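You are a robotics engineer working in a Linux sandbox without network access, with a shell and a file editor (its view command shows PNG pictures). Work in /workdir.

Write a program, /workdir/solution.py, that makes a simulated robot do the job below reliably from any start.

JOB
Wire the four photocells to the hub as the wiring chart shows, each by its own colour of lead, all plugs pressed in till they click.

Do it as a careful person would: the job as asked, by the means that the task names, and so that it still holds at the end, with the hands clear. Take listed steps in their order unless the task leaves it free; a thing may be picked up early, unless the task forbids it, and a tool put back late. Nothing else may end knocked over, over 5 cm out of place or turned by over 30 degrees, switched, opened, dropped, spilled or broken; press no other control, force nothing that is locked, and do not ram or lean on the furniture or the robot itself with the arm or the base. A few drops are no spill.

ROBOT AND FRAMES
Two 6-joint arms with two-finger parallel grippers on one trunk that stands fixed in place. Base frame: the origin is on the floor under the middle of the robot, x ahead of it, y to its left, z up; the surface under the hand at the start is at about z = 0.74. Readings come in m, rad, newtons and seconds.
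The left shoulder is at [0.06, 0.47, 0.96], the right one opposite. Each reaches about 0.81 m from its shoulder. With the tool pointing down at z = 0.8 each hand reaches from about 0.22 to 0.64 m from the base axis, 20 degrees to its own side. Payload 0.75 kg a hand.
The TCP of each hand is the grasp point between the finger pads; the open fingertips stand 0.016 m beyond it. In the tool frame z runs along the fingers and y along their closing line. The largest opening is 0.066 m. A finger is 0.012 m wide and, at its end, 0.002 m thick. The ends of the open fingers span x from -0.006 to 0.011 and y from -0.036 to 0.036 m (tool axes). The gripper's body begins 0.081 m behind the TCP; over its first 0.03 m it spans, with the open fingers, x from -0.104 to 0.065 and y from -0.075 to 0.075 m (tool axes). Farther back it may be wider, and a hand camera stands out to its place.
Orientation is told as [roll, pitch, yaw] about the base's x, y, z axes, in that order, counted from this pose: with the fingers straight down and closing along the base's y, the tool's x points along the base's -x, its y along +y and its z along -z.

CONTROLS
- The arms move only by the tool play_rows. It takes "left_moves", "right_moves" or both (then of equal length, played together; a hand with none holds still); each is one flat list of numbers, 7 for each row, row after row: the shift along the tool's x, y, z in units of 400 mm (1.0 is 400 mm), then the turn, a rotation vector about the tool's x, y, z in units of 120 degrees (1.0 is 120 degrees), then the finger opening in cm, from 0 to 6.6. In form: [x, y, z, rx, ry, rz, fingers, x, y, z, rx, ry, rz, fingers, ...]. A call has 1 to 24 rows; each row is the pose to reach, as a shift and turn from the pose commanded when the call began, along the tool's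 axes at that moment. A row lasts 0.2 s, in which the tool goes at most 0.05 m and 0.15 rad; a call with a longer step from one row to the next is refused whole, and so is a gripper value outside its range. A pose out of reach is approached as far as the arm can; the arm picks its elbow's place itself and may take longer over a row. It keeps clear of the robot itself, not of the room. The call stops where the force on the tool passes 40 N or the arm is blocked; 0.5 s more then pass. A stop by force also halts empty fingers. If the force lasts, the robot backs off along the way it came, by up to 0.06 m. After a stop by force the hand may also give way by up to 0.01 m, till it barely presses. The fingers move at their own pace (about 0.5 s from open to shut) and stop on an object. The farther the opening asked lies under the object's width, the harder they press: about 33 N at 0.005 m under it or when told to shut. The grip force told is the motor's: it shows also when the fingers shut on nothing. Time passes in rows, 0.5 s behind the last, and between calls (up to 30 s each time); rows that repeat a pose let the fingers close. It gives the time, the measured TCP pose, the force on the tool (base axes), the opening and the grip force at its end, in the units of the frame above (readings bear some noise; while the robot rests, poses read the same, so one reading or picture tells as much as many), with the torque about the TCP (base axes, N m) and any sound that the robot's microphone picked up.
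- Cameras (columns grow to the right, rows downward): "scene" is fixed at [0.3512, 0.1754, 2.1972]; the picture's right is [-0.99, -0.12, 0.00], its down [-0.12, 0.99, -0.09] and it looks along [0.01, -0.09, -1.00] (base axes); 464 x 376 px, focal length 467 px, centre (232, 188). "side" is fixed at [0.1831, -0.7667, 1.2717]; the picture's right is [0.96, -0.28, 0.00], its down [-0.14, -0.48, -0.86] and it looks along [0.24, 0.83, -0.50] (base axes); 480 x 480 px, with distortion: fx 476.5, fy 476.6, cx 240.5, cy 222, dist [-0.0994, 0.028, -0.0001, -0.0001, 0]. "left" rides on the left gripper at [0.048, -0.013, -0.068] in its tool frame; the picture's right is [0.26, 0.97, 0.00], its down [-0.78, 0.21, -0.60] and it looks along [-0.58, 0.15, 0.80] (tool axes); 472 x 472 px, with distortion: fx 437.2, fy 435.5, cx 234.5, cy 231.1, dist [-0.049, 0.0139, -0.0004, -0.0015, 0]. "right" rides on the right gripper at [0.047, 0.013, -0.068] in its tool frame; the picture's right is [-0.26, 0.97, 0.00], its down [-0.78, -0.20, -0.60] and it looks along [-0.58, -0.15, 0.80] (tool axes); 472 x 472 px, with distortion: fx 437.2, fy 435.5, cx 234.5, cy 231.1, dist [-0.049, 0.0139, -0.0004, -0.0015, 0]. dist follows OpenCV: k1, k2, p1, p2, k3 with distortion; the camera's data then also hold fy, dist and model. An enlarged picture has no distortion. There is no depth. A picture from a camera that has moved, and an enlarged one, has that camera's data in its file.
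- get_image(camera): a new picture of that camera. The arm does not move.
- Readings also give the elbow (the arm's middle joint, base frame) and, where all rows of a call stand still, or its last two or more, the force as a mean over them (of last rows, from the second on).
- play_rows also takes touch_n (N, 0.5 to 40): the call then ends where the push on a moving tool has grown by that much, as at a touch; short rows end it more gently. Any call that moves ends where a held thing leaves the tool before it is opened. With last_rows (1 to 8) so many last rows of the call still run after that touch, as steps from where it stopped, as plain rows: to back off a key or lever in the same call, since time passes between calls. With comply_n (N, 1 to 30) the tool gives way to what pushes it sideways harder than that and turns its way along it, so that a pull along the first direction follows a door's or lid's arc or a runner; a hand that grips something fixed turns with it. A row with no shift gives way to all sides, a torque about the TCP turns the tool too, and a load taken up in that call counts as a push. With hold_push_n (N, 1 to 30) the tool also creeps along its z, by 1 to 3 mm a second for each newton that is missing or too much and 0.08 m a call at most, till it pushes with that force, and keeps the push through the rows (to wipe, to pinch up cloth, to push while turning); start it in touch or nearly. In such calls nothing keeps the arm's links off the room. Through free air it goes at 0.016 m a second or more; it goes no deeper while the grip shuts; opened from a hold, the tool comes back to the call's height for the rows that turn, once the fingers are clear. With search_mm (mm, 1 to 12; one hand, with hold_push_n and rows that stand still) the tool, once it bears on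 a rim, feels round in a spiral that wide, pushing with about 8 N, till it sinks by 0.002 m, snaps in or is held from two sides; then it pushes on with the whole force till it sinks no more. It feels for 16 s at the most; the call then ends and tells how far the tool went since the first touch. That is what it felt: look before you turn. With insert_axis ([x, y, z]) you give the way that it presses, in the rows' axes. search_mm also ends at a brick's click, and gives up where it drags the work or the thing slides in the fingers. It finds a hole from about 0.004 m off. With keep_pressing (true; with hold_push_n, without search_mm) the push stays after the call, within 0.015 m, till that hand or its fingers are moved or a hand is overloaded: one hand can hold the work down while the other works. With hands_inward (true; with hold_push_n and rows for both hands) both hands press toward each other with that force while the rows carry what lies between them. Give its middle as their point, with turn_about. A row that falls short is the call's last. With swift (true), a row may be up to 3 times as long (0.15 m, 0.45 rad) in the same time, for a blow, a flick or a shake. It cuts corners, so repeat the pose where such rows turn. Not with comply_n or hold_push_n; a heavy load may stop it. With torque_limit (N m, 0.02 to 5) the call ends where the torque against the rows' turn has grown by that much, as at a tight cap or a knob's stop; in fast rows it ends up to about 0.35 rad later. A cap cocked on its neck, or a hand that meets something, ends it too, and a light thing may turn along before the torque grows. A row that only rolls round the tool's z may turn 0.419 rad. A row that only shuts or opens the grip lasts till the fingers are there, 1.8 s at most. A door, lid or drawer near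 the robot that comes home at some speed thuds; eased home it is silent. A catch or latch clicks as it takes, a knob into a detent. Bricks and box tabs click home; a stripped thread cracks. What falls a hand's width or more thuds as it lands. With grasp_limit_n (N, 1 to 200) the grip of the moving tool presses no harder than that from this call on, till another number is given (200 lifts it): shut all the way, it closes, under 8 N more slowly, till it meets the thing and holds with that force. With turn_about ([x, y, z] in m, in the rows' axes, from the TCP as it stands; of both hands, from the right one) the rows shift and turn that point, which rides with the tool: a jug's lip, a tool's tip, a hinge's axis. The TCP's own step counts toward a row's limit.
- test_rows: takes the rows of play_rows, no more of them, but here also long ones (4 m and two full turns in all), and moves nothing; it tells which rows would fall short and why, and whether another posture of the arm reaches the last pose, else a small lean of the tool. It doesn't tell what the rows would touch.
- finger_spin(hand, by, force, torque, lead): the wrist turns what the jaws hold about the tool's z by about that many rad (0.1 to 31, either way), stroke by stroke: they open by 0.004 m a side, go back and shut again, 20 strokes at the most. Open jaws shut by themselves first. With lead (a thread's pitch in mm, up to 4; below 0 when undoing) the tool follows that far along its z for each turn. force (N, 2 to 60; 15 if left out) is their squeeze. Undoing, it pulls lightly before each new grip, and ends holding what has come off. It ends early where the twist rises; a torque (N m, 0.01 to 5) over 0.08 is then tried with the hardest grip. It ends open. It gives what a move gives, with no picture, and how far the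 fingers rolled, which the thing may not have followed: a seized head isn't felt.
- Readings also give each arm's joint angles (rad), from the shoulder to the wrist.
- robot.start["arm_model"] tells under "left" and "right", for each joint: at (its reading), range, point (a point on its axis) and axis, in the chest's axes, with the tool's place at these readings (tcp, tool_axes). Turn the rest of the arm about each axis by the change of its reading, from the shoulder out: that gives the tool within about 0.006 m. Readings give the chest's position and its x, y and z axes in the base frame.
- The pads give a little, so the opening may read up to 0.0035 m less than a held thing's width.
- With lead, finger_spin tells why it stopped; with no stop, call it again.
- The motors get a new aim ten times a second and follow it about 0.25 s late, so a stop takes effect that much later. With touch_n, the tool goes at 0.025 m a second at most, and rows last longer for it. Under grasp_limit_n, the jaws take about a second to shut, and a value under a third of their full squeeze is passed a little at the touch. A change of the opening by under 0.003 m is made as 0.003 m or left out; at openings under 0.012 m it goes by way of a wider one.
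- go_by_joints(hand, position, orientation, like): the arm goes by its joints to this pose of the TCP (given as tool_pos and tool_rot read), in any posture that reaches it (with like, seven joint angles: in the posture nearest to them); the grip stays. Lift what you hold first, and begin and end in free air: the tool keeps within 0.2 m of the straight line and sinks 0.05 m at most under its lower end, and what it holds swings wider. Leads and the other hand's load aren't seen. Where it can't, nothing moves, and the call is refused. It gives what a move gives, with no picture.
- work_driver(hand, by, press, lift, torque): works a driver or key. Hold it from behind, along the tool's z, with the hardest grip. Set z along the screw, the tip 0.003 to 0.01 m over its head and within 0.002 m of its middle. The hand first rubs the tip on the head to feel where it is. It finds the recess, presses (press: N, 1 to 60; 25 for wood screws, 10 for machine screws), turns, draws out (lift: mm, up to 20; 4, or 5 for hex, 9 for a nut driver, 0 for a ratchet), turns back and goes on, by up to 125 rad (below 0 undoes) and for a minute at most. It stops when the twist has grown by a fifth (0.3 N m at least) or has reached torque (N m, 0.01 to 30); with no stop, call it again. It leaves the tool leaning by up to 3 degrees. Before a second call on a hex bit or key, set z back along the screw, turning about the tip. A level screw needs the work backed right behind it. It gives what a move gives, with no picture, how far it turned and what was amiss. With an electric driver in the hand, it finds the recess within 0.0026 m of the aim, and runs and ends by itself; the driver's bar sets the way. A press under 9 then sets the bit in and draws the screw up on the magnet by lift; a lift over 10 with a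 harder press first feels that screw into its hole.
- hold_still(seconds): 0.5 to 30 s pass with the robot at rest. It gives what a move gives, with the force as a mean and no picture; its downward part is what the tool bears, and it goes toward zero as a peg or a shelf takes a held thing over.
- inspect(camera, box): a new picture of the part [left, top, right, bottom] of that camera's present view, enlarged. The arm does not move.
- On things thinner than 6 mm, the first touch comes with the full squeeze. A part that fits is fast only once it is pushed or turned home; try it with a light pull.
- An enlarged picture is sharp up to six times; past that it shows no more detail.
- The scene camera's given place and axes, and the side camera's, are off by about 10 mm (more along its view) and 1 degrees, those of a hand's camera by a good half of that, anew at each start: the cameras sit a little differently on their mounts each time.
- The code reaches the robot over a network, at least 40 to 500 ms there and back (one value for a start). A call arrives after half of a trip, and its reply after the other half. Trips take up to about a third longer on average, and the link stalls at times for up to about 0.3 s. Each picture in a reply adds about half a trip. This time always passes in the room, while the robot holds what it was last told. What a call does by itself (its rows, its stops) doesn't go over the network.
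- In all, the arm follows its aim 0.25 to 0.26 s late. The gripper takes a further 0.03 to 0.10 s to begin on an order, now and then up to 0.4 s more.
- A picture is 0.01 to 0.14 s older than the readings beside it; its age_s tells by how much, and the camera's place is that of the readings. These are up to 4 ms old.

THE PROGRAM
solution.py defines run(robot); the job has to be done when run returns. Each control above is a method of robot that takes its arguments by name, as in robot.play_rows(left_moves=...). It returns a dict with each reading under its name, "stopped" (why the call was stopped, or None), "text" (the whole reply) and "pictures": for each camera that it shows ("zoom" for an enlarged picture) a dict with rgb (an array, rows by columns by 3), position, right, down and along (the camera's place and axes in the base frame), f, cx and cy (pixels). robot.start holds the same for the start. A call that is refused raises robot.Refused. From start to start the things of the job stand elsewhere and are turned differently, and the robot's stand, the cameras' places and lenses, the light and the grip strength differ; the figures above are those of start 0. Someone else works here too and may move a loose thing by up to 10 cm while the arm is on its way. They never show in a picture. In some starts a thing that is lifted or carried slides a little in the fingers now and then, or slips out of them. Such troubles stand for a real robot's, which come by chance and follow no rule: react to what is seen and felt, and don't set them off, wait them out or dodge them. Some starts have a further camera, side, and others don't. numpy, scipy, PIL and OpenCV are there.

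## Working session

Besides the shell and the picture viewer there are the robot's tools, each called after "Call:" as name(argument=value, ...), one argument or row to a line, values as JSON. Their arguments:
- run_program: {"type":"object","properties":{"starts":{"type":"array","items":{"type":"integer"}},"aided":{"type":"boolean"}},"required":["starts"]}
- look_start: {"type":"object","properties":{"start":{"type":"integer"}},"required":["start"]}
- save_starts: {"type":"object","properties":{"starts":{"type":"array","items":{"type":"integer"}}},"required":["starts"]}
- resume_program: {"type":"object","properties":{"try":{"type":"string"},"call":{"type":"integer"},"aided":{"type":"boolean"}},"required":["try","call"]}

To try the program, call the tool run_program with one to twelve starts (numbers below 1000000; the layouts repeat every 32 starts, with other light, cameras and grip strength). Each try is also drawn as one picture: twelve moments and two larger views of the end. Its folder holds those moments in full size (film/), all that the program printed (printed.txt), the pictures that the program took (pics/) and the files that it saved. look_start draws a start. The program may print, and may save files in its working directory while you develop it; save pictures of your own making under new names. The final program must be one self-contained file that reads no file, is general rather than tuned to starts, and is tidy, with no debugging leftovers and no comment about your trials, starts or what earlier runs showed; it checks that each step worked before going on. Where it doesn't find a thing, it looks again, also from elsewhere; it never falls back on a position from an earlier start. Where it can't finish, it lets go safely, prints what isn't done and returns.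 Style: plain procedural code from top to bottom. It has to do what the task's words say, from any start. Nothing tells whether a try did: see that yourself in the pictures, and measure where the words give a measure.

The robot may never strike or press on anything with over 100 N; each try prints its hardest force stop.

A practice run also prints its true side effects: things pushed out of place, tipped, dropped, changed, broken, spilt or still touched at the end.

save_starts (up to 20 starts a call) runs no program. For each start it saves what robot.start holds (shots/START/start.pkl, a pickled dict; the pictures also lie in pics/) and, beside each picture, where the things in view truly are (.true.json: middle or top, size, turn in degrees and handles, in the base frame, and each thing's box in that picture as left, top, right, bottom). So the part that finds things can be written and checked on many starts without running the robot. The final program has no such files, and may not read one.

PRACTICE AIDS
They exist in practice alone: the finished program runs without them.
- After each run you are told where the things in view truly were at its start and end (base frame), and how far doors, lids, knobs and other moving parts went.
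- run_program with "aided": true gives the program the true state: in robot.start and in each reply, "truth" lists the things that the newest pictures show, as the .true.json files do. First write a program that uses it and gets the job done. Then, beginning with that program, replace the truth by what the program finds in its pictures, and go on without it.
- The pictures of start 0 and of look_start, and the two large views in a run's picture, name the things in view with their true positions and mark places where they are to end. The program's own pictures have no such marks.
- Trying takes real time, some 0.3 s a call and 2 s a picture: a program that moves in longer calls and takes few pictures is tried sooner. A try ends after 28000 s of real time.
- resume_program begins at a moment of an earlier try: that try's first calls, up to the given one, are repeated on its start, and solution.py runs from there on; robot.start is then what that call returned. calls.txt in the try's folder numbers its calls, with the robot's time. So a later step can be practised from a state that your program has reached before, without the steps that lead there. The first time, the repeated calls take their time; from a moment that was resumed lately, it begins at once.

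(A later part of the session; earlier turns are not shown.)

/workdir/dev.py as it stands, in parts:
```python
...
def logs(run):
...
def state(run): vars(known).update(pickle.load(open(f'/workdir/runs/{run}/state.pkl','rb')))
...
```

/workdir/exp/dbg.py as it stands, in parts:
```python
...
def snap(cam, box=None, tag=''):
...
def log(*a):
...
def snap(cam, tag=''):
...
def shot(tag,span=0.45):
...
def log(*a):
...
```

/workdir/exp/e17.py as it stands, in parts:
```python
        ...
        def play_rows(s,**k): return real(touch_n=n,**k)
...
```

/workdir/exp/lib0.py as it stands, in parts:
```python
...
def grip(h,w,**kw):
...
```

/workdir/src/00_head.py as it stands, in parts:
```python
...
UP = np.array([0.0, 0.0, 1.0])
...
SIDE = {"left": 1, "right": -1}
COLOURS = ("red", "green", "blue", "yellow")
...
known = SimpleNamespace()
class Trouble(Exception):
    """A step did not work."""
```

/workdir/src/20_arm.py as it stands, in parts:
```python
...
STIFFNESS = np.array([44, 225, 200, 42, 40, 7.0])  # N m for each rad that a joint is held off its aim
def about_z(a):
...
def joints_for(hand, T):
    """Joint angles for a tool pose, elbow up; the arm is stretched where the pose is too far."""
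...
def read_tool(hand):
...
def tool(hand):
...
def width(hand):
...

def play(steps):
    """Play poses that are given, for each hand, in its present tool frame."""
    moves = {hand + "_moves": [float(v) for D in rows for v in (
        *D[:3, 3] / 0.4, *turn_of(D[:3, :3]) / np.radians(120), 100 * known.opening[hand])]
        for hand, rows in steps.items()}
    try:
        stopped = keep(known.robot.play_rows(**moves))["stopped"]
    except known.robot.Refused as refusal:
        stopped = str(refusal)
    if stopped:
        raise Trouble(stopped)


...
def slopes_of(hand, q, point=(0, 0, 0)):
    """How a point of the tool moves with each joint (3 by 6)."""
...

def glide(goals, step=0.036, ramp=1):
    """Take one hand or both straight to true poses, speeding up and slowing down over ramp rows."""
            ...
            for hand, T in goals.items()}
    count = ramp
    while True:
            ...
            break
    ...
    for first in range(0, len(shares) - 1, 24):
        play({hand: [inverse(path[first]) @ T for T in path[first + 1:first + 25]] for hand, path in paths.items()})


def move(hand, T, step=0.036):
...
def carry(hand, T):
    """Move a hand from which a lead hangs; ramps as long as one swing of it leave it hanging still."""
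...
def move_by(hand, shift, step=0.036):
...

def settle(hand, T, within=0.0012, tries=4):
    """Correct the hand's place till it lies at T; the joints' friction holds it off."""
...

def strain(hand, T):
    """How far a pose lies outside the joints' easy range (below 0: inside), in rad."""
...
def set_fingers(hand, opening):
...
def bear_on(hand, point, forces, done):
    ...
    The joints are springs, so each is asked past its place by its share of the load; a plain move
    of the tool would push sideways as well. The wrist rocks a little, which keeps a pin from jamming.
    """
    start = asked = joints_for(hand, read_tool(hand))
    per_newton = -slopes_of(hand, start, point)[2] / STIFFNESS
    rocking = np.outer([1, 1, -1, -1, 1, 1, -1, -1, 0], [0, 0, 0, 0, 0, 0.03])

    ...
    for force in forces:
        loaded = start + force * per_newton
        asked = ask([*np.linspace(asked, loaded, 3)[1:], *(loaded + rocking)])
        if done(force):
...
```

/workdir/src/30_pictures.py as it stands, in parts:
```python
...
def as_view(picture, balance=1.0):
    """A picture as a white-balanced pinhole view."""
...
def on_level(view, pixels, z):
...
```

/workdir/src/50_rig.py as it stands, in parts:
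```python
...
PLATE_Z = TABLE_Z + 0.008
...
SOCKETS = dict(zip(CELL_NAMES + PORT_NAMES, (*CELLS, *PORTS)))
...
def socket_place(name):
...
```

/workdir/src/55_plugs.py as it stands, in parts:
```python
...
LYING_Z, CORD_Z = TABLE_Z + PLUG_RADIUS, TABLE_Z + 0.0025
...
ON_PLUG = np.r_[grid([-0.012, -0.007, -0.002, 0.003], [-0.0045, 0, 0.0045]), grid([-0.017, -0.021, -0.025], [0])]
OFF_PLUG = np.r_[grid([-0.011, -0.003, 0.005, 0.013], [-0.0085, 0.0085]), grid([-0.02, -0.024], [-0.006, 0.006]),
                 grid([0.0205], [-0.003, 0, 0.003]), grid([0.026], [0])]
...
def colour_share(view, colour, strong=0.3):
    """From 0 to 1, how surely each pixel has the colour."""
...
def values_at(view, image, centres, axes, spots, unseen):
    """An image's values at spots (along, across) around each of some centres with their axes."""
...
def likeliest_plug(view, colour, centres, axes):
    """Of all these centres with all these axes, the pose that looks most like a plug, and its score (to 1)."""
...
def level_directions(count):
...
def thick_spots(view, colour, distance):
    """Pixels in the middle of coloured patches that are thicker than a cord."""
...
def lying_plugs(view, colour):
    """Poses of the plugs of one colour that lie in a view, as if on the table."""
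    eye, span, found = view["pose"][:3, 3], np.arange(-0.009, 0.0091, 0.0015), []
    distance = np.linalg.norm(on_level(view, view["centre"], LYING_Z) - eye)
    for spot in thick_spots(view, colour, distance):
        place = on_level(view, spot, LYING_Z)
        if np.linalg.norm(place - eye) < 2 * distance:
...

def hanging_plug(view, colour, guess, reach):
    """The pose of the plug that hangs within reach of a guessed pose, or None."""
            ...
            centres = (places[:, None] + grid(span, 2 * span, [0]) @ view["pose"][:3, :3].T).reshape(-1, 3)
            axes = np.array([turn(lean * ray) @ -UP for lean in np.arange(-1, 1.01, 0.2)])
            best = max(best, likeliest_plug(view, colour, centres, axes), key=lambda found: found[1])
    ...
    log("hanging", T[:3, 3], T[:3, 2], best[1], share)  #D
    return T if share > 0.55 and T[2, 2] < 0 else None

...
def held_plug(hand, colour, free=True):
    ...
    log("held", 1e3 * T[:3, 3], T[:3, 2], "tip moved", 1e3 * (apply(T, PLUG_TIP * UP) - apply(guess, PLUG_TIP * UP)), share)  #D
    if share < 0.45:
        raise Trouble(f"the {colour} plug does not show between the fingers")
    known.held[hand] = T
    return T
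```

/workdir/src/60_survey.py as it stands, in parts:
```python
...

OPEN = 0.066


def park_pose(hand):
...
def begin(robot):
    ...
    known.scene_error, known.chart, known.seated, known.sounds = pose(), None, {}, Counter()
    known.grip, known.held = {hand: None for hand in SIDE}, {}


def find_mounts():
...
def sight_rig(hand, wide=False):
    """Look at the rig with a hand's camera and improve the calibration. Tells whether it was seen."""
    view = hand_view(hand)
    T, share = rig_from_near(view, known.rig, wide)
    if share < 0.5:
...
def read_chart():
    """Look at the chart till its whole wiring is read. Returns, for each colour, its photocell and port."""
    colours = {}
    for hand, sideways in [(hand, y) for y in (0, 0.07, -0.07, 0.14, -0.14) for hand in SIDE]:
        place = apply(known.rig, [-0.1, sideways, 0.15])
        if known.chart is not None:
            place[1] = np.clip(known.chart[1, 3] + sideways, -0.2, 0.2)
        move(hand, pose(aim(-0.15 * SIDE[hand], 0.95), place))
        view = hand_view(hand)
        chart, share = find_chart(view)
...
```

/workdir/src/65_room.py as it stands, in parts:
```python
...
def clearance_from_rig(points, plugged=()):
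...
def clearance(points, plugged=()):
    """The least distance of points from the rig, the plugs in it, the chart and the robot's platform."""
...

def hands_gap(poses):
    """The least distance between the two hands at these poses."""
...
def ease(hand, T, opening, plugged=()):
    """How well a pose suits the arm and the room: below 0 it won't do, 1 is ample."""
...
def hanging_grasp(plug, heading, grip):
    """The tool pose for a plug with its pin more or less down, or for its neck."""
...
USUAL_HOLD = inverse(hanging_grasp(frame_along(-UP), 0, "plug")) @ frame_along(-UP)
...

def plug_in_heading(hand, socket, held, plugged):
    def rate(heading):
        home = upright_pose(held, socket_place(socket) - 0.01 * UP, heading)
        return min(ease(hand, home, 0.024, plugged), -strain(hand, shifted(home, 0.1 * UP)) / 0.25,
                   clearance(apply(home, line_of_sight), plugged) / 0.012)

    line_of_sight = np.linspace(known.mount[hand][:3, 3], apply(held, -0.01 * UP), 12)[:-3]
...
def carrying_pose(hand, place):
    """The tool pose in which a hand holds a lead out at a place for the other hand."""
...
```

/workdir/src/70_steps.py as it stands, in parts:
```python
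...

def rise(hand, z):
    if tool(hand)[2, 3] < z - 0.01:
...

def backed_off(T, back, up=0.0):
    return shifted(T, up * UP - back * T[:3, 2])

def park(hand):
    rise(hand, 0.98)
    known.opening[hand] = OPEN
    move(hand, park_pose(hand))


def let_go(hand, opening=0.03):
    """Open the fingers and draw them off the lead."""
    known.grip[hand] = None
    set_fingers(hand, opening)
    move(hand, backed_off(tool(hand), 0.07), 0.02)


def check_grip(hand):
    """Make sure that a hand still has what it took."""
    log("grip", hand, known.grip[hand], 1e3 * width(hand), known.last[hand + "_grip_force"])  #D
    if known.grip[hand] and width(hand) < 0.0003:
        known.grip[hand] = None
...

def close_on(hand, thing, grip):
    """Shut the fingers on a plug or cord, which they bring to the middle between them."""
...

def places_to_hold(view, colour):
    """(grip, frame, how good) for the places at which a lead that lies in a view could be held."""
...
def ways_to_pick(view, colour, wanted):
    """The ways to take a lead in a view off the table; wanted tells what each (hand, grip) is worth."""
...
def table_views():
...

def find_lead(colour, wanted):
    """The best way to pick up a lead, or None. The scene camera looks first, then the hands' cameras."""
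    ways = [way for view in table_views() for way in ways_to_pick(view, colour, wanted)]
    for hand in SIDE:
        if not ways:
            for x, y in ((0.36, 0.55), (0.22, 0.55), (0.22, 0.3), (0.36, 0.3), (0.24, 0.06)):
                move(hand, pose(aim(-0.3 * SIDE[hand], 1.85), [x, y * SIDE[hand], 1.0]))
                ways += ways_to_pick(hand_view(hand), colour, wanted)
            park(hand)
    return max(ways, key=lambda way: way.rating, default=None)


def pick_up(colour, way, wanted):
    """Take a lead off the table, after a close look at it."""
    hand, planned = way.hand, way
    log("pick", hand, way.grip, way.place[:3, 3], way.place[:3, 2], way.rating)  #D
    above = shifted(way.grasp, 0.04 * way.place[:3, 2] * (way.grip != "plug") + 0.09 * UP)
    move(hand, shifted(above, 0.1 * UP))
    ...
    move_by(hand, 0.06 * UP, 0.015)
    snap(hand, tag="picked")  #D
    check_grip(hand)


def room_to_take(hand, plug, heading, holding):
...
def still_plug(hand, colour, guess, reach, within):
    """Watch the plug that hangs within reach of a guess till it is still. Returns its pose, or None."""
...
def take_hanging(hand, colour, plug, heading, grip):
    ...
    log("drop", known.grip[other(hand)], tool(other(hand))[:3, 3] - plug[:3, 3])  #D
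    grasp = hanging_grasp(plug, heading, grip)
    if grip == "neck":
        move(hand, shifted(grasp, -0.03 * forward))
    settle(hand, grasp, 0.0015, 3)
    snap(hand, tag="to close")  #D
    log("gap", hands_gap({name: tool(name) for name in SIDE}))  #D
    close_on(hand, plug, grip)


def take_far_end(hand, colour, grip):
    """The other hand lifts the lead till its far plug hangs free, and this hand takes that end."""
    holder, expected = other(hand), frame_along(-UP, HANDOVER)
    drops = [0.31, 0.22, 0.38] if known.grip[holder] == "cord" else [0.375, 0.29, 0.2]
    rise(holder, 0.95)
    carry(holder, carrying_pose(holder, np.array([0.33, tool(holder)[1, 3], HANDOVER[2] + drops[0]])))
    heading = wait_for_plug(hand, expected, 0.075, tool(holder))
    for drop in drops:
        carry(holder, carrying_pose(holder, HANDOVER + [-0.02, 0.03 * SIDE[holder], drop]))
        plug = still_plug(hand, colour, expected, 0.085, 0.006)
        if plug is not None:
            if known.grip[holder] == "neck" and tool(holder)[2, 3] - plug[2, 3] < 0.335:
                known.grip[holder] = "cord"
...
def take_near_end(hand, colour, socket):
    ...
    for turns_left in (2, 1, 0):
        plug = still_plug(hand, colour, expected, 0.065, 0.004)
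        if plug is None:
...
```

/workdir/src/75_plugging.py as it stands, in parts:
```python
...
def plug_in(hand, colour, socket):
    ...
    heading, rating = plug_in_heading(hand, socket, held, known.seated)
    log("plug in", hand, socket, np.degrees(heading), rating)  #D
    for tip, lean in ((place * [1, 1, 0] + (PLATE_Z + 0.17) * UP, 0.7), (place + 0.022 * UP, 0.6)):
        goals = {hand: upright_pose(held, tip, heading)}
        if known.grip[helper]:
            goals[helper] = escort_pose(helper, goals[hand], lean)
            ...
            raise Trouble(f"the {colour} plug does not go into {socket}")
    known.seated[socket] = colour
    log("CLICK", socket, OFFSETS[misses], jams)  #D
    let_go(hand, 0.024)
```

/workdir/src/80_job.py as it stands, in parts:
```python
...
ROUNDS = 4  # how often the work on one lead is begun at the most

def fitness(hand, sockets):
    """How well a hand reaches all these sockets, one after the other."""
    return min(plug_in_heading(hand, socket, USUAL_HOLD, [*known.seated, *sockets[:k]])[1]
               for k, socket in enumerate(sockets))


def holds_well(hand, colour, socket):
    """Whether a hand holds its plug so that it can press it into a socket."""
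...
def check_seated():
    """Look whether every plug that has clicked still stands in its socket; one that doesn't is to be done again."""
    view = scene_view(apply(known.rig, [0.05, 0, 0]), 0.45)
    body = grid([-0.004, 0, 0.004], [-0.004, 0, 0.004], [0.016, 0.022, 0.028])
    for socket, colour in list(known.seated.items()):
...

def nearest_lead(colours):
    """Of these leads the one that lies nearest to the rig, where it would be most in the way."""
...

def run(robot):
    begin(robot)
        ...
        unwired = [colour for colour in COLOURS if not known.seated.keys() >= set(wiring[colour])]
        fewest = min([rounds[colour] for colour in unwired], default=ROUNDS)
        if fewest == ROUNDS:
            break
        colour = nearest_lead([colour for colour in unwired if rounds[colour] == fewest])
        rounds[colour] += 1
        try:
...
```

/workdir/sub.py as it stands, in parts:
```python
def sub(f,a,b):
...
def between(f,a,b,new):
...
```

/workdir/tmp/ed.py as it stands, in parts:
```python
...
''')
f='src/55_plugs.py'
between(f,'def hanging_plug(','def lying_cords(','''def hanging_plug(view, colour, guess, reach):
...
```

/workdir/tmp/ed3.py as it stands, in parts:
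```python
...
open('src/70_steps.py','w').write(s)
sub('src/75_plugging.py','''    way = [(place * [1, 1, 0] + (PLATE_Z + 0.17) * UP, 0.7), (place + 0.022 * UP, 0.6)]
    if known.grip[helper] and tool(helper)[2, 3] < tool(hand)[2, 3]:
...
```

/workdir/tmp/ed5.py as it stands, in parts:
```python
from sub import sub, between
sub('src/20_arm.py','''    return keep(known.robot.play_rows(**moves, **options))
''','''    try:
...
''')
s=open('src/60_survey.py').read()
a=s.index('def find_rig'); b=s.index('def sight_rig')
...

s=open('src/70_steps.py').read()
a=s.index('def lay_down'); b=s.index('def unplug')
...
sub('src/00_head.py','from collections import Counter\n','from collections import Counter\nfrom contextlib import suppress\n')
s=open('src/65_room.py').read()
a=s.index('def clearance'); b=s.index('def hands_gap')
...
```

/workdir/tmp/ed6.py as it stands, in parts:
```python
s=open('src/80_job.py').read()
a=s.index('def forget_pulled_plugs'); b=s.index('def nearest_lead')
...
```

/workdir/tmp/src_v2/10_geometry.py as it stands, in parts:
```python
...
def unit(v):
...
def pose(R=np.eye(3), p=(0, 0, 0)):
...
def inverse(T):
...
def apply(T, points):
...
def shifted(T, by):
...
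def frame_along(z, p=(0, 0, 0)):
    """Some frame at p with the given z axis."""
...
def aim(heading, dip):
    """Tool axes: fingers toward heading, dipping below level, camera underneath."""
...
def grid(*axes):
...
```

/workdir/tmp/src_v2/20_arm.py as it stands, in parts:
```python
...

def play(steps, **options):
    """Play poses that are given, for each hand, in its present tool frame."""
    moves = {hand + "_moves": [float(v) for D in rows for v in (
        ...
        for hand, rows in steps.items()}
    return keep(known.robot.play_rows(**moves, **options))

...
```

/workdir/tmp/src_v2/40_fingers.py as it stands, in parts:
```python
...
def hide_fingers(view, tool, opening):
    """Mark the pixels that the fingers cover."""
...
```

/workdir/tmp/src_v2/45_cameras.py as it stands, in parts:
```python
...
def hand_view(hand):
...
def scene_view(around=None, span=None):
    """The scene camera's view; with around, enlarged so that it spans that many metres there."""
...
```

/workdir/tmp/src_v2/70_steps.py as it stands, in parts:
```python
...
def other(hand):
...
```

View /workdir/tmp/a.png

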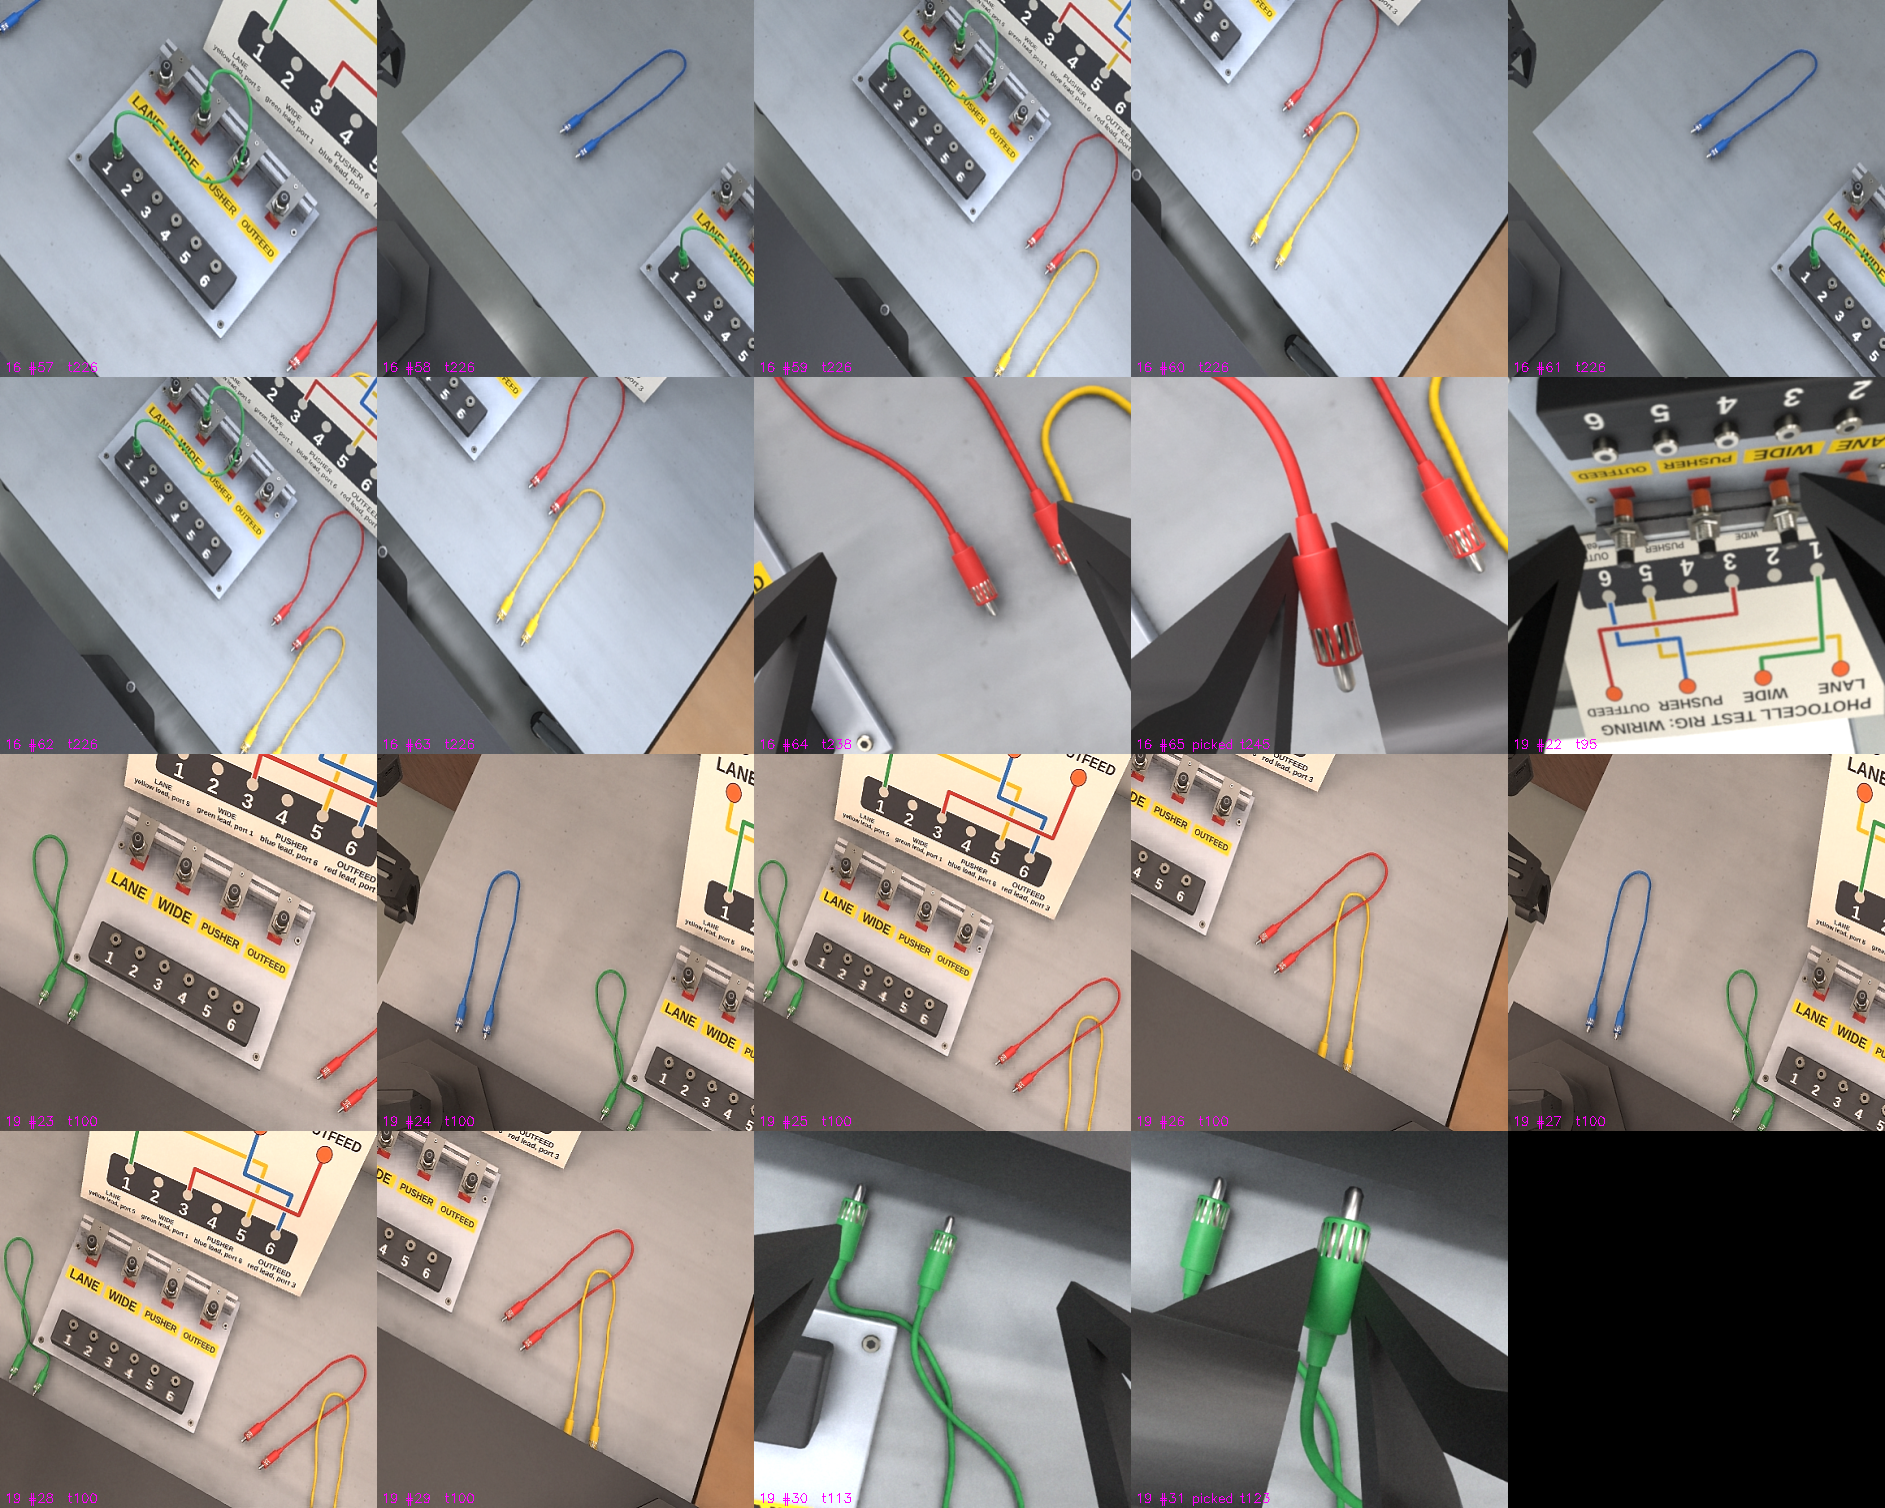

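```bash
cd /workdir && cat > tmp/v.py <<'E'
exec(open('dev.py').read())
state('029_start16'); L=logs('029_start16'); ims=[]
def getview(e):
    h=e['cam']; v=as_view(e['pic'],known.balance[h])
    if h=='scene': v['pose']=known.scene_error@v['pose']
    else: v['pose']=e['tool'][h]@known.mount[h]; hide_fingers(v,e['tool'][h],e['width'][h])
    return v
for i in (62,63,64):
    v=getview(L[i]); sh=colour_share(v,'red')
    for T in lying_plugs(v,'red'):
        span=np.arange(-0.012,0.0121,0.0015)
        out=[]
        for s in (1,-1):
            P,sc=likeliest_plug(v,'red',T[:3,3]+grid(span,span,[0]),np.array([about_z(a)@(s*T[:3,2]) for a in (-.17,0,.17)]))
            vals=[values_at(v,sh,P[None,:3,3],P[None,:3,2],sp,0.3)[0].round(1) for sp in (ON_PLUG,OFF_PLUG)]
            out.append((P[:3,3],P[:3,2],round(sc,2))); print(i,*out[-1],*vals)
E
python tmp/v.py; S=0.6 python at.py 6 029_start19:205:220 029_start19:268:286
```

```text
62 [0.5555 0.1964 0.7463] [0. 1. 0.] 0.67 [1.  1.  0.7 1.  1.  1.  0.7 1.  1.  0.6 1.  1.  0.  0.  0. ] [1. 0. 0. 0. 0. 0. 0. 0. 0. 0. 0. 0. 0. 0. 0. 0.]
62 [0.5555 0.1919 0.7463] [-0. -1.  0.] 0.64 [0.8 1.  0.5 1.  1.  0.6 1.  1.  0.7 1.  1.  1.  0.  0.  0. ] [0. 0. 0. 0. 0. 1. 0. 0. 0. 0. 0. 0. 0. 0. 0. 0.]
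62 [ 0.4671 -0.166   0.7463] [-1.  0.  0.] 0.95 [1.  1.  1.  1.  1.  1.  1.  1.  1.  1.  1.  1.  1.  1.  0.9] [0.  0.1 0.  0.1 0.3 0.  0.1 0.  0.  0.2 0.  0.  0.  0.  0.  0. ]
62 [ 0.4776 -0.1645  0.7463] [0.9856 0.1692 0.    ] 0.75 [1.  1.  1.  1.  1.  1.  1.  1.  1.  1.  1.  0.2 0.5 0.3 0.9] [0.  0.  0.5 0.  0.  0.  0.3 0.  0.  0.3 0.  0.6 0.1 0.  0.  0. ]
62 [ 0.4639 -0.2145  0.7463] [-1.  0.  0.] 0.97 [1. 1. 1. 1. 1. 1. 1. 1. 1. 1. 1. 1. 1. 1. 1.] [0.  0.  0.  0.  0.1 0.  0.2 0.  0.  0.  0.  0.  0.  0.1 0.  0. ]
62 [ 0.4729 -0.213   0.7463] [0.9856 0.1692 0.    ] 0.75 [1.  1.  1.  1.  1.  1.  1.  1.  1.  1.  1.  0.6 0.3 0.6 1. ] [0.  0.5 0.3 0.  0.1 0.  0.  0.  0.  0.6 0.  0.8 0.2 0.  0.  0. ]
63 [ 0.4814 -0.1683  0.7463] [ 0.9397 -0.342   0.    ] 0.8 [1.  1.  0.9 1.  1.  1.  1.  1.  1.  0.  1.  1.  1.  0.8 0.4] [0.4 0.  0.  0.  0.  0.  0.  0.2 0.2 0.  0.5 0.  0.  0.  0.  0. ]
63 [ 0.4694 -0.1653  0.7463] [-0.984   0.1781  0.    ] 0.8 [1.  1.  0.6 1.  1.  1.  1.  1.  1.  1.  1.  1.  1.  1.  0.6] [0.  0.  0.  0.  0.  0.7 0.  0.1 0.2 0.  0.3 0.  0.3 0.7 0.2 0. ]
63 [ 0.4666 -0.1659  0.7463] [-1.  0.  0.] 0.99 [1. 1. 1. 1. 1. 1. 1. 1. 1. 1. 1. 1. 1. 1. 1.] [0.  0.  0.  0.  0.  0.  0.  0.  0.  0.2 0.  0.  0.  0.  0.  0. ]
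63 [ 0.4786 -0.1644  0.7463] [0.9856 0.1692 0.    ] 0.74 [1.  1.  1.  1.  1.  1.  1.  1.  1.  1.  1.  0.2 1.  0.2 0.7] [0.  0.3 0.2 0.  0.  0.  0.2 0.  0.  0.4 0.  0.8 0.2 0.  0.  0. ]
63 [ 0.4809 -0.2138  0.7463] [0.9848 0.1736 0.    ] 0.77 [1.  1.  1.  1.  1.  1.  1.  1.  0.9 1.  1.  0.  1.  1.  0.6] [0.  0.8 0.  0.  0.  0.  0.  0.  0.  1.  0.  0.2 0.2 0.  0.  0. ]
63 [ 0.4689 -0.2153  0.7463] [-1.     -0.0045  0.    ] 0.69 [0.9 1.  0.2 1.  1.  1.  1.  1.  1.  1.  1.  1.  1.  1.  1. ] [0.  0.  0.2 0.  0.8 0.  0.3 0.  0.  0.  0.  0.  1.  1.  0.7 0. ]
63 [ 0.4626 -0.2144  0.7463] [-1.  0.  0.] 0.97 [1.  1.  1.  1.  1.  1.  1.  1.  1.  1.  0.9 1.  1.  1.  1. ] [0.  0.  0.  0.  0.  0.  0.3 0.  0.  0.  0.  0.  0.  0.  0.  0. ]
63 [ 0.4716 -0.2129  0.7463] [0.9856 0.1692 0.    ] 0.71 [1.  1.  1.  1.  1.  1.  1.  1.  1.  1.  1.  1.  0.3 0.5 0.8] [0.  0.7 0.3 0.  0.1 0.  0.3 0.  0.  0.6 0.  0.6 0.4 0.  0.  0. ]
64 [ 0.4636 -0.2091  0.7463] [-0.9848  0.1736  0.    ] 0.85 [1.  1.  1.  1.  1.  1.  1.  1.  0.3 0.5 1.  0.3 1.  1.  1. ] [0.  0.3 0.  0.3 0.  0.3 0.  0.3 0.  0.  0.  0.  0.  0.  0.  0. ]
64 [ 0.4756 -0.2136  0.7463] [ 0.9412 -0.3378  0.    ] 0.75 [0.3 1.  1.  0.3 1.  1.  0.3 1.  1.  0.3 1.  1.  1.  1.  0.5] [0.3 0.  0.3 0.  0.  0.  0.  0.1 0.3 0.  0.3 0.  0.  0.  0.  0. ]
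64 [ 0.4765 -0.1643  0.7463] [ 0.984  -0.1781  0.    ] 0.83 [1.  1.  1.  1.  1.  1.  1.  1.  1.  1.  1.  1.  1.  0.8 0.8] [0.  0.  0.  0.  0.  0.  0.  0.  0.8 0.  0.4 0.  0.  0.  1.  0. ]
64 [ 0.4675 -0.1628  0.7463] [-0.984   0.1781  0.    ] 0.93 [1. 1. 1. 1. 1. 1. 1. 1. 1. 1. 1. 1. 1. 1. 0.] [0.  0.  0.  0.  0.  0.  0.  0.  0.1 0.  0.  0.  0.  0.  0.  0. ]
64 [ 0.4634 -0.1633  0.7463] [-1.  0.  0.] 1.0 [1. 1. 1. 1. 1. 1. 1. 1. 1. 1. 1. 1. 1. 1. 1.] [0. 0. 0. 0. 0. 0. 0. 0. 0. 0. 0. 0. 0. 0. 0. 0.]
64 [ 0.4754 -0.1648  0.7463] [ 0.9856 -0.1692  0.    ] 0.81 [1.  1.  1.  1.  1.  1.  1.  1.  1.  1.  1.  1.  1.  0.9 1. ] [0.  0.  0.  0.  0.  0.  0.  0.  0.8 0.1 1.  0.  0.  0.  1.  0. ]
```

View /workdir/tmp/a.png

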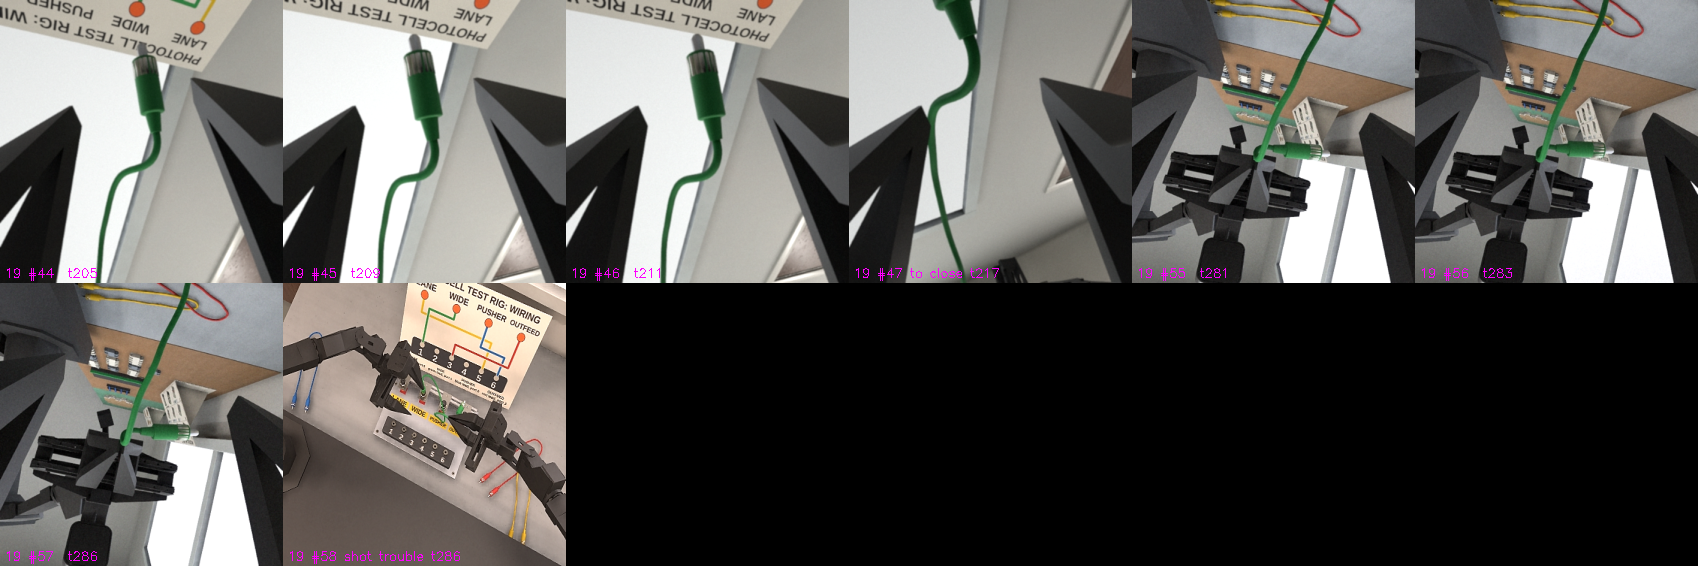

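```bash
cd /workdir && cat sub.py && cp -r src tmp/src_v3b && cat > tmp/ed1.py <<'E'
from sub import *
# --- arm
sub('src/20_arm.py','''def play(steps):
    """Play poses''','''def play(steps, **options):
    """Play poses''')
sub('src/20_arm.py','known.robot.play_rows(**moves)','known.robot.play_rows(**moves, **options)')
sub('src/20_arm.py','def glide(goals, step=0.036, ramp=1):','def glide(goals, step=0.036, ramp=1, **options):')
sub('src/20_arm.py','''        play({hand: [inverse(path[first]) @ T for T in path[first + 1:first + 25]] for hand, path in paths.items()})
''','''        play({hand: [inverse(path[first]) @ T for T in path[first + 1:first + 25]] for hand, path in paths.items()},
             **options)
''')
sub('src/20_arm.py','''def settle(hand''','''def feel_toward(hand, T):
    """Move a hand toward a pose, but stop as soon as something holds it back. Tells whether it got there."""
    try:
        move_by(hand, 0.02 * unit(T[:3, 3] - tool(hand)[:3, 3]), 0.01)  # the joints' friction has to turn round first
        glide({hand: T}, 0.02, touch_n=5)
    except Trouble:
        log("FELT", hand, tool(hand)[:3, 3], T[:3, 3], known.last[hand + "_ft_force"])  #D
        shot("felt")  #D
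        return False
    return True


def settle(hand''')
sub('src/20_arm.py','''    of the tool would push sideways as well. The wrist rocks a little, which keeps a pin from jamming.
    """
    start = asked = joints_for(hand, read_tool(hand))
    per_newton = -slopes_of(hand, start, point)[2] / STIFFNESS
''','''    of the tool would push sideways as well. Where the tool still drifts aside, it is steered back.
    The wrist rocks a little, which keeps a pin from jamming.
    """
    start = asked = joints_for(hand, read_tool(hand))
    slopes, first = slopes_of(hand, start, point), apply(read_tool(hand), point)
    per_newton, steering = -slopes[2] / STIFFNESS, np.zeros(6)
''')
sub('src/20_arm.py','''        loaded = start + force * per_newton
''','''        drift = (apply(read_tool(hand), point) - first) * [1, 1, 0]
        steering[:3] -= np.linalg.pinv(slopes[:, :3]) @ unit(drift) * np.clip(np.linalg.norm(drift) - 0.0012, 0, 0.002)
        loaded = start + force * per_newton + steering
''')
# --- chart
between('src/60_survey.py','    colours = {}\n','        view = hand_view(hand)\n        chart, share','''    colours = {}
    for hand, sideways in [(hand, y) for y in (0, 0.12, -0.12, 0.24, -0.24) for hand in SIDE]:
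        middle = apply(known.rig, [0.3, 0, 0]) if known.chart is None else apply(known.chart, [0.15, 0, 0])
        place = apply(known.rig, [-0.1, 0, 0.15]) + [0, 0.3 * (middle[1] - known.rig[1, 3]), 0]
        heading = np.arctan2(middle[1] + sideways - place[1], middle[0] - place[0])
        move(hand, pose(aim(heading - 0.15 * SIDE[hand], 0.95), place))
''')
# --- plugs
between('src/55_plugs.py','    for spot in thick_spots(view, colour, distance):\n        place = on_level','def hanging_plug','''    places = [on_level(view, spot, LYING_Z) for spot in thick_spots(view, colour, distance)]
    fits = [likeliest_plug(view, colour, place + grid(span, span, [0]), level_directions(36))
            for place in places if np.linalg.norm(place - eye) < 2 * distance]
    for T, score in sorted(fits, key=lambda fit: -fit[1]):
        if score > 0.62 and all(np.linalg.norm(T[:3, 3] - better[:3, 3]) > 0.025 for better in found):
            found.append(T)
    return found


''')
sub('src/55_plugs.py','np.arange(-0.009, 0.0091, 0.0015), []','np.arange(-0.012, 0.0121, 0.0015), []')
sub('src/55_plugs.py','for lean in np.arange(-1, 1.01, 0.2)])','for lean in np.arange(-2, 2.01, 0.2)])')
sub('src/55_plugs.py','return T if share > 0.55 and T[2, 2] < 0 else None','return T if share > 0.55 and T[2, 2] < 0.5 else None')
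sub('src/55_plugs.py','''    if share < 0.45:
        raise''','''    if share < 0.45:
        known.grip[hand] = "cord"
        raise''')
E
PYTHONPATH=. python tmp/ed1.py && sed -n '/^def lying_plugs/,/^def lying_cords/p' src/55_plugs.py && sed -n '/^def read_chart/,$p' src/60_survey.py
```

```text
def sub(f,a,b):
    s=open(f).read(); assert s.count(a)==1,(f,a,s.count(a)); open(f,'w').write(s.replace(a,b))
def between(f,a,b,new):
    s=open(f).read(); i=s.index(a); j=s.index(b,i) if b else len(s); open(f,'w').write(s[:i]+new+s[j:])
def lying_plugs(view, colour):
    """Poses of the plugs of one colour that lie in a view, as if on the table."""
    eye, span, found = view["pose"][:3, 3], np.arange(-0.012, 0.0121, 0.0015), []
    distance = np.linalg.norm(on_level(view, view["centre"], LYING_Z) - eye)
    places = [on_level(view, spot, LYING_Z) for spot in thick_spots(view, colour, distance)]
    fits = [likeliest_plug(view, colour, place + grid(span, span, [0]), level_directions(36))
            for place in places if np.linalg.norm(place - eye) < 2 * distance]
    for T, score in sorted(fits, key=lambda fit: -fit[1]):
        if score > 0.62 and all(np.linalg.norm(T[:3, 3] - better[:3, 3]) > 0.025 for better in found):
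            found.append(T)
    return found


def hanging_plug(view, colour, guess, reach):
    """The pose of the plug that hangs within reach of a guessed pose, or None."""
    eye, span, best = view["pose"][:3, 3], np.arange(-0.006, 0.0061, 0.002), (None, 0.45)
    distance = np.linalg.norm(guess[:3, 3] - eye)
    for spot in thick_spots(view, colour, distance + reach):
        ray = rays(view, spot)
        places = eye + np.linspace(max(0.05, distance - reach), distance + reach, 15)[:, None] * ray
        places = places[np.linalg.norm(places - guess[:3, 3], axis=1) < reach + 0.006]
        if len(places):
            centres = (places[:, None] + grid(span, 2 * span, [0]) @ view["pose"][:3, :3].T).reshape(-1, 3)
            axes = np.array([turn(lean * ray) @ -UP for lean in np.arange(-2, 2.01, 0.2)])
            best = max(best, likeliest_plug(view, colour, centres, axes), key=lambda found: found[1])
    if best[0] is None:
        return None
    centre, axis = best[0][:3, 3], best[0][:3, 2]
    across = unit(np.cross(axis, centre - eye))
    starts = [frame_along(turn(tilt * across) @ axis, eye + farther * (centre + ahead * axis - eye))
              for tilt in (0, -0.3, 0.3, -0.6, 0.6) for farther in (1, 0.91, 1.09) for ahead in (0, 0.004)]
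    T, share = max((fit_plug(view, colour, start) for start in [guess, *starts]),
                   key=lambda fit: fit[1] - 0.1 * angle_between(fit[0][:3, 2], guess[:3, 2]))
    log("hanging", T[:3, 3], T[:3, 2], best[1], share)  #D
    return T if share > 0.55 and T[2, 2] < 0.5 else None


def lying_cords(view, colour):
def read_chart():
    """Look at the chart till its whole wiring is read. Returns, for each colour, its photocell and port."""
    colours = {}
    for hand, sideways in [(hand, y) for y in (0, 0.12, -0.12, 0.24, -0.24) for hand in SIDE]:
        middle = apply(known.rig, [0.3, 0, 0]) if known.chart is None else apply(known.chart, [0.15, 0, 0])
        place = apply(known.rig, [-0.1, 0, 0.15]) + [0, 0.3 * (middle[1] - known.rig[1, 3]), 0]
        heading = np.arctan2(middle[1] + sideways - place[1], middle[0] - place[0])
        move(hand, pose(aim(heading - 0.15 * SIDE[hand], 0.95), place))
        view = hand_view(hand)
        chart, share = find_chart(view)
        move(hand, park_pose(hand))
        if share > 0.6:
            known.chart = chart
            colours.update(drawn_colours(view, chart))
        if wiring_from(colours):
            return wiring_from(colours)
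    raise Trouble("the chart can't be read")
```

```bash
cd /workdir && cat > tmp/ed2.py <<'E'
from sub import *
# --- room
sub('src/65_room.py','''        return min(ease(hand, home, 0.024, plugged), -strain(hand, shifted(home, 0.1 * UP)) / 0.25,
                   clearance(apply(home, line_of_sight), plugged) / 0.012)
''','''        camera = apply(home, line_of_sight[0])
        return min(ease(hand, home, 0.024, plugged), -strain(hand, shifted(home, 0.1 * UP)) / 0.25,
                   clearance(apply(home, line_of_sight), plugged) / 0.012,
                   (joints_for(hand, home)[2] - 0.8) / 0.6,  # a stretched arm presses askew
                   *[0.3 + 7 * np.hypot(*(camera - socket_place(name))[:2]) for name in plugged])
''')
sub('src/65_room.py','''def plug_in_heading(hand, socket, held, plugged):
''','''def plug_in_heading(hand, socket, held, plugged):
    """The best heading for pressing a held plug into a socket, with the camera clear of cords, and its rating."""
''')
sub('src/65_room.py','''def hands_gap(''','''def over_rig(hand):
    """Whether a hand's fingers are over the rig or close beside it."""
    return clearance_from_rig(tool(hand)[None, :3, 3] * [1, 1, 0] + PLATE_Z * UP) < 0.08


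def hands_gap(''')
# --- steps
between('src/70_steps.py','def rise(hand, z):','def backed_off','''ABOVE_CORDS = 1.06  # a cord that is plugged in at both ends can't be lifted higher
SHEDDING = [(0.12, 0, 0), (-0.06, 0, 1.2), (0.04, 0.09, 0.3), (0.04, -0.09, 0.3)]  # ahead, left, dip


def rise(hand, z):
    """Go straight up to a height. Over the rig the hand feels its way, and shakes off a cord that holds it back."""
    def goal():
        return shifted(tool(hand), (z - tool(hand)[2, 3]) * UP)

    if tool(hand)[2, 3] > z - 0.03:
        return
    if not (known.seated and over_rig(hand)):
        move(hand, goal())
    elif not feel_toward(hand, goal()):
        camera, heading = known.mount[hand][:3, 3], np.arctan2(*tool(hand)[1::-1, 2])
        slack = apply(tool(hand), camera) - 0.03 * UP
        for ahead, left, dip in SHEDDING:
            R = aim(heading, dip)
            T = pose(R, slack + about_z(heading) @ [ahead, left, 0] - R @ camera)
            if ease(hand, T, known.opening[hand], known.seated) > 0:
                move_by(hand, (slack - apply(tool(hand), camera)) * UP, 0.01)
                feel_toward(hand, T)
                z = max(z, tool(hand)[2, 3] + 0.08)
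                if feel_toward(hand, goal()):
                    return
        raise Trouble(f"a cord holds the {hand} hand back")


''')
between('src/70_steps.py','def park(hand):','def check_grip','''def park(hand):
    rise(hand, ABOVE_CORDS if over_rig(hand) else 0.98)
    known.opening[hand] = OPEN
    move(hand, park_pose(hand))


def let_go(hand, opening=0.03):
    """Open the fingers and draw them off the lead: back, or straight up where they are low among the cords."""
    known.grip[hand] = None
    set_fingers(hand, opening)
    if over_rig(hand) and tool(hand)[2, 3] < 0.93:
        rise(hand, ABOVE_CORDS)
    else:
        move(hand, backed_off(tool(hand), 0.07), 0.02)


''')
between('src/70_steps.py','def find_lead(','def pick_up(','''def find_lead(colour, wanted):
    """The best way to pick up a lead, or None. The scene camera looks first, then the hands' cameras."""
    def fresh_ways(view):
        return [way for way in ways_to_pick(view, colour, wanted) if 2 > sum(
            np.linalg.norm(way.grasp[:3, 3] - place) < 0.03 for place in known.tried[colour])]

    ways = [way for view in table_views() for way in fresh_ways(view)]
    for hand in SIDE:
        if not ways:
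            for x, y in ((0.36, 0.55), (0.22, 0.55), (0.22, 0.3), (0.36, 0.3), (0.24, 0.06)):
                move(hand, pose(aim(-0.3 * SIDE[hand], 1.85), [x, y * SIDE[hand], 1.0]))
                ways += fresh_ways(hand_view(hand))
            park(hand)
    return max(ways, key=lambda way: way.rating, default=None)


''')
sub('src/70_steps.py','''    hand, planned = way.hand, way
''','''    hand, planned = way.hand, way
    known.tried[colour].append(way.grasp[:3, 3])
''')
sub('src/70_steps.py','''    snap(hand, tag="picked")  #D
    check_grip(hand)
''','''    snap(hand, tag="picked")  #D
    rise(hand, 0.96)
    check_grip(hand)
''')
between('src/70_steps.py','''    grasp = hanging_grasp(plug, heading, grip)
    if grip''','def take_far_end','''    grasp = hanging_grasp(plug, heading, grip)
    if ease(hand, grasp, 0.046, known.seated) < -0.4 or hands_gap({hand: grasp, other(hand): tool(other(hand))}) < 0.004:
        raise Trouble(f"the {colour} plug hangs out of reach")
    if grip == "neck":  # a bent cord may hang anywhere around the plug's axis
        known.opening[hand] = OPEN
        move(hand, shifted(grasp, -0.03 * forward))
    for deeper in (0, 0.014, -0.012) if grip == "neck" else (0,):
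        settle(hand, shifted(grasp, deeper * forward), 0.0015, 3)
        snap(hand, tag="to close")  #D
        log("gap", hands_gap({name: tool(name) for name in SIDE}))  #D
        opening = known.opening[hand]
        set_fingers(hand, 0)
        if width(hand) > EMPTY:
            break
        set_fingers(hand, opening)
    else:
        raise Trouble(f"the {hand} hand misses the hanging {colour} lead")
    note_grip(hand, plug, grip)


''')
between('src/70_steps.py','def close_on(','def places_to_hold','''def note_grip(hand, thing, grip):
    """Note how a hand has shut on a plug or cord, which the fingers bring to the middle between them."""
    seen = inverse(tool(hand)) @ thing
    known.grip[hand] = grip
    known.held[hand] = frame_along(seen[:3, 2] * [1, 0, 1], seen[:3, 3] * [1, 0, 1])
    check_grip(hand)


def close_on(hand, thing, grip):
    set_fingers(hand, 0)
    note_grip(hand, thing, grip)


''')
sub('src/70_steps.py','width(hand) < 0.0003:','width(hand) < EMPTY:')
sub('src/60_survey.py','OPEN = 0.066\n','OPEN, EMPTY = 0.066, 0.0003  # the widest opening, and the most that fingers read when shut on nothing\n')
sub('src/60_survey.py','''    known.grip, known.held = {hand: None for hand in SIDE}, {}
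''','''    known.grip, known.held = {hand: None for hand in SIDE}, {}
    known.tried, known.failures = {colour: [] for colour in COLOURS}, Counter()
''')
sub('src/70_steps.py','''    rise(holder, 0.95)
    carry(holder, carrying_pose(holder, np.array([0.33''','''    rise(holder, 0.96)
    if known.seated and over_rig(holder):  # the lead may lie under others
        move(holder, carrying_pose(holder, np.minimum(tool(holder)[:3, 3], [0.4, 1, 2])))
        rise(holder, 1.28)
    carry(holder, carrying_pose(holder, np.array([0.33''')
sub('src/70_steps.py','''        plug = still_plug(hand, colour, expected, 0.065, 0.004)''','''        plug = still_plug(hand, colour, shifted(expected, 0.015 * UP), 0.075, 0.004)''')
# --- plugging
sub('src/75_plugging.py','''    log("plug in", hand, socket, np.degrees(heading), rating)  #D
''','''    log("plug in", hand, socket, np.degrees(heading), rating)  #D
    known.failures[hand, socket] += 1
    rise(hand, 0.95)
''')
sub('src/75_plugging.py','''    known.seated[socket] = colour
''','''    known.seated[socket] = colour
    known.failures[hand, socket] -= 1
''')
# --- job
between('src/80_job.py','def fitness(','def holds_well','''def fitness(hand, sockets):
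    """How well a hand reaches all these sockets, one after the other; less well where it has failed before."""
    return min(plug_in_heading(hand, socket, USUAL_HOLD, [*known.seated, *sockets[:k]])[1]
               * 0.4 ** known.failures[hand, socket] for k, socket in enumerate(sockets))


''')
between('src/80_job.py','def nearest_lead(','def run(','''def next_lead(colours, wiring):
    """Which of these leads to wire next.

    The inner photocells come first, since cords later crowd them; then the lead that lies nearest to the rig.
    """
    def distance(colour):
        return min([clearance_from_rig(place[None, :3, 3]) for view in views
                    for _, place, _ in places_to_hold(view, colour)], default=1)

    views = table_views()
    return min(colours, key=lambda colour: (abs(SOCKETS[wiring[colour][0]][1]), distance(colour)))


''')
sub('src/80_job.py','''        fewest = min([rounds[colour] for colour in unwired], default=ROUNDS)
        if fewest == ROUNDS:
            break
        colour = nearest_lead([colour for colour in unwired if rounds[colour] == fewest])
''','''        fewest = min([rounds[colour] for colour in unwired], default=ROUNDS)
        if fewest == ROUNDS:
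            break
        colour = next_lead([colour for colour in unwired if rounds[colour] // 2 == fewest // 2], wiring)
''')
sub('src/80_job.py','''    view = scene_view(apply(known.rig, [0.05, 0, 0]), 0.45)
    body''','''    if any(over_rig(hand) for hand in SIDE):
        return
    view = scene_view(apply(known.rig, [0.05, 0, 0]), 0.45)
    body''')
E
PYTHONPATH=. python tmp/ed2.py && ls shots/3/pics | head; python - <<'E'
import json,pickle
t=json.load(open('/workdir/shots/17/pics/000_scene.true.json')); print([x for x in (t if isinstance(t,list) else t['things']) if 'chart' in x['name']])
r=pickle.load(open('/workdir/tmp/rigs.pkl','rb')); print(type(r), r[17])
E
```

```text
000_left.json
000_left.png
000_left.true.json
000_right.json
000_right.png
000_right.true.json
000_scene.json
000_scene.png
000_scene.true.json
000_side.json
[{'name': 'wiring chart', 'centre': [0.677, 0.266, 0.873], 'size': [0.42, 0.193, 0.265], 'yaw': -80.0, 'tilt': 0, 'foot_top_z': [0.74, 1.005], 'box': [289, 127, 434, 294]}]
<class 'list'> [0.40111997 0.1277758  0.748     ]
```

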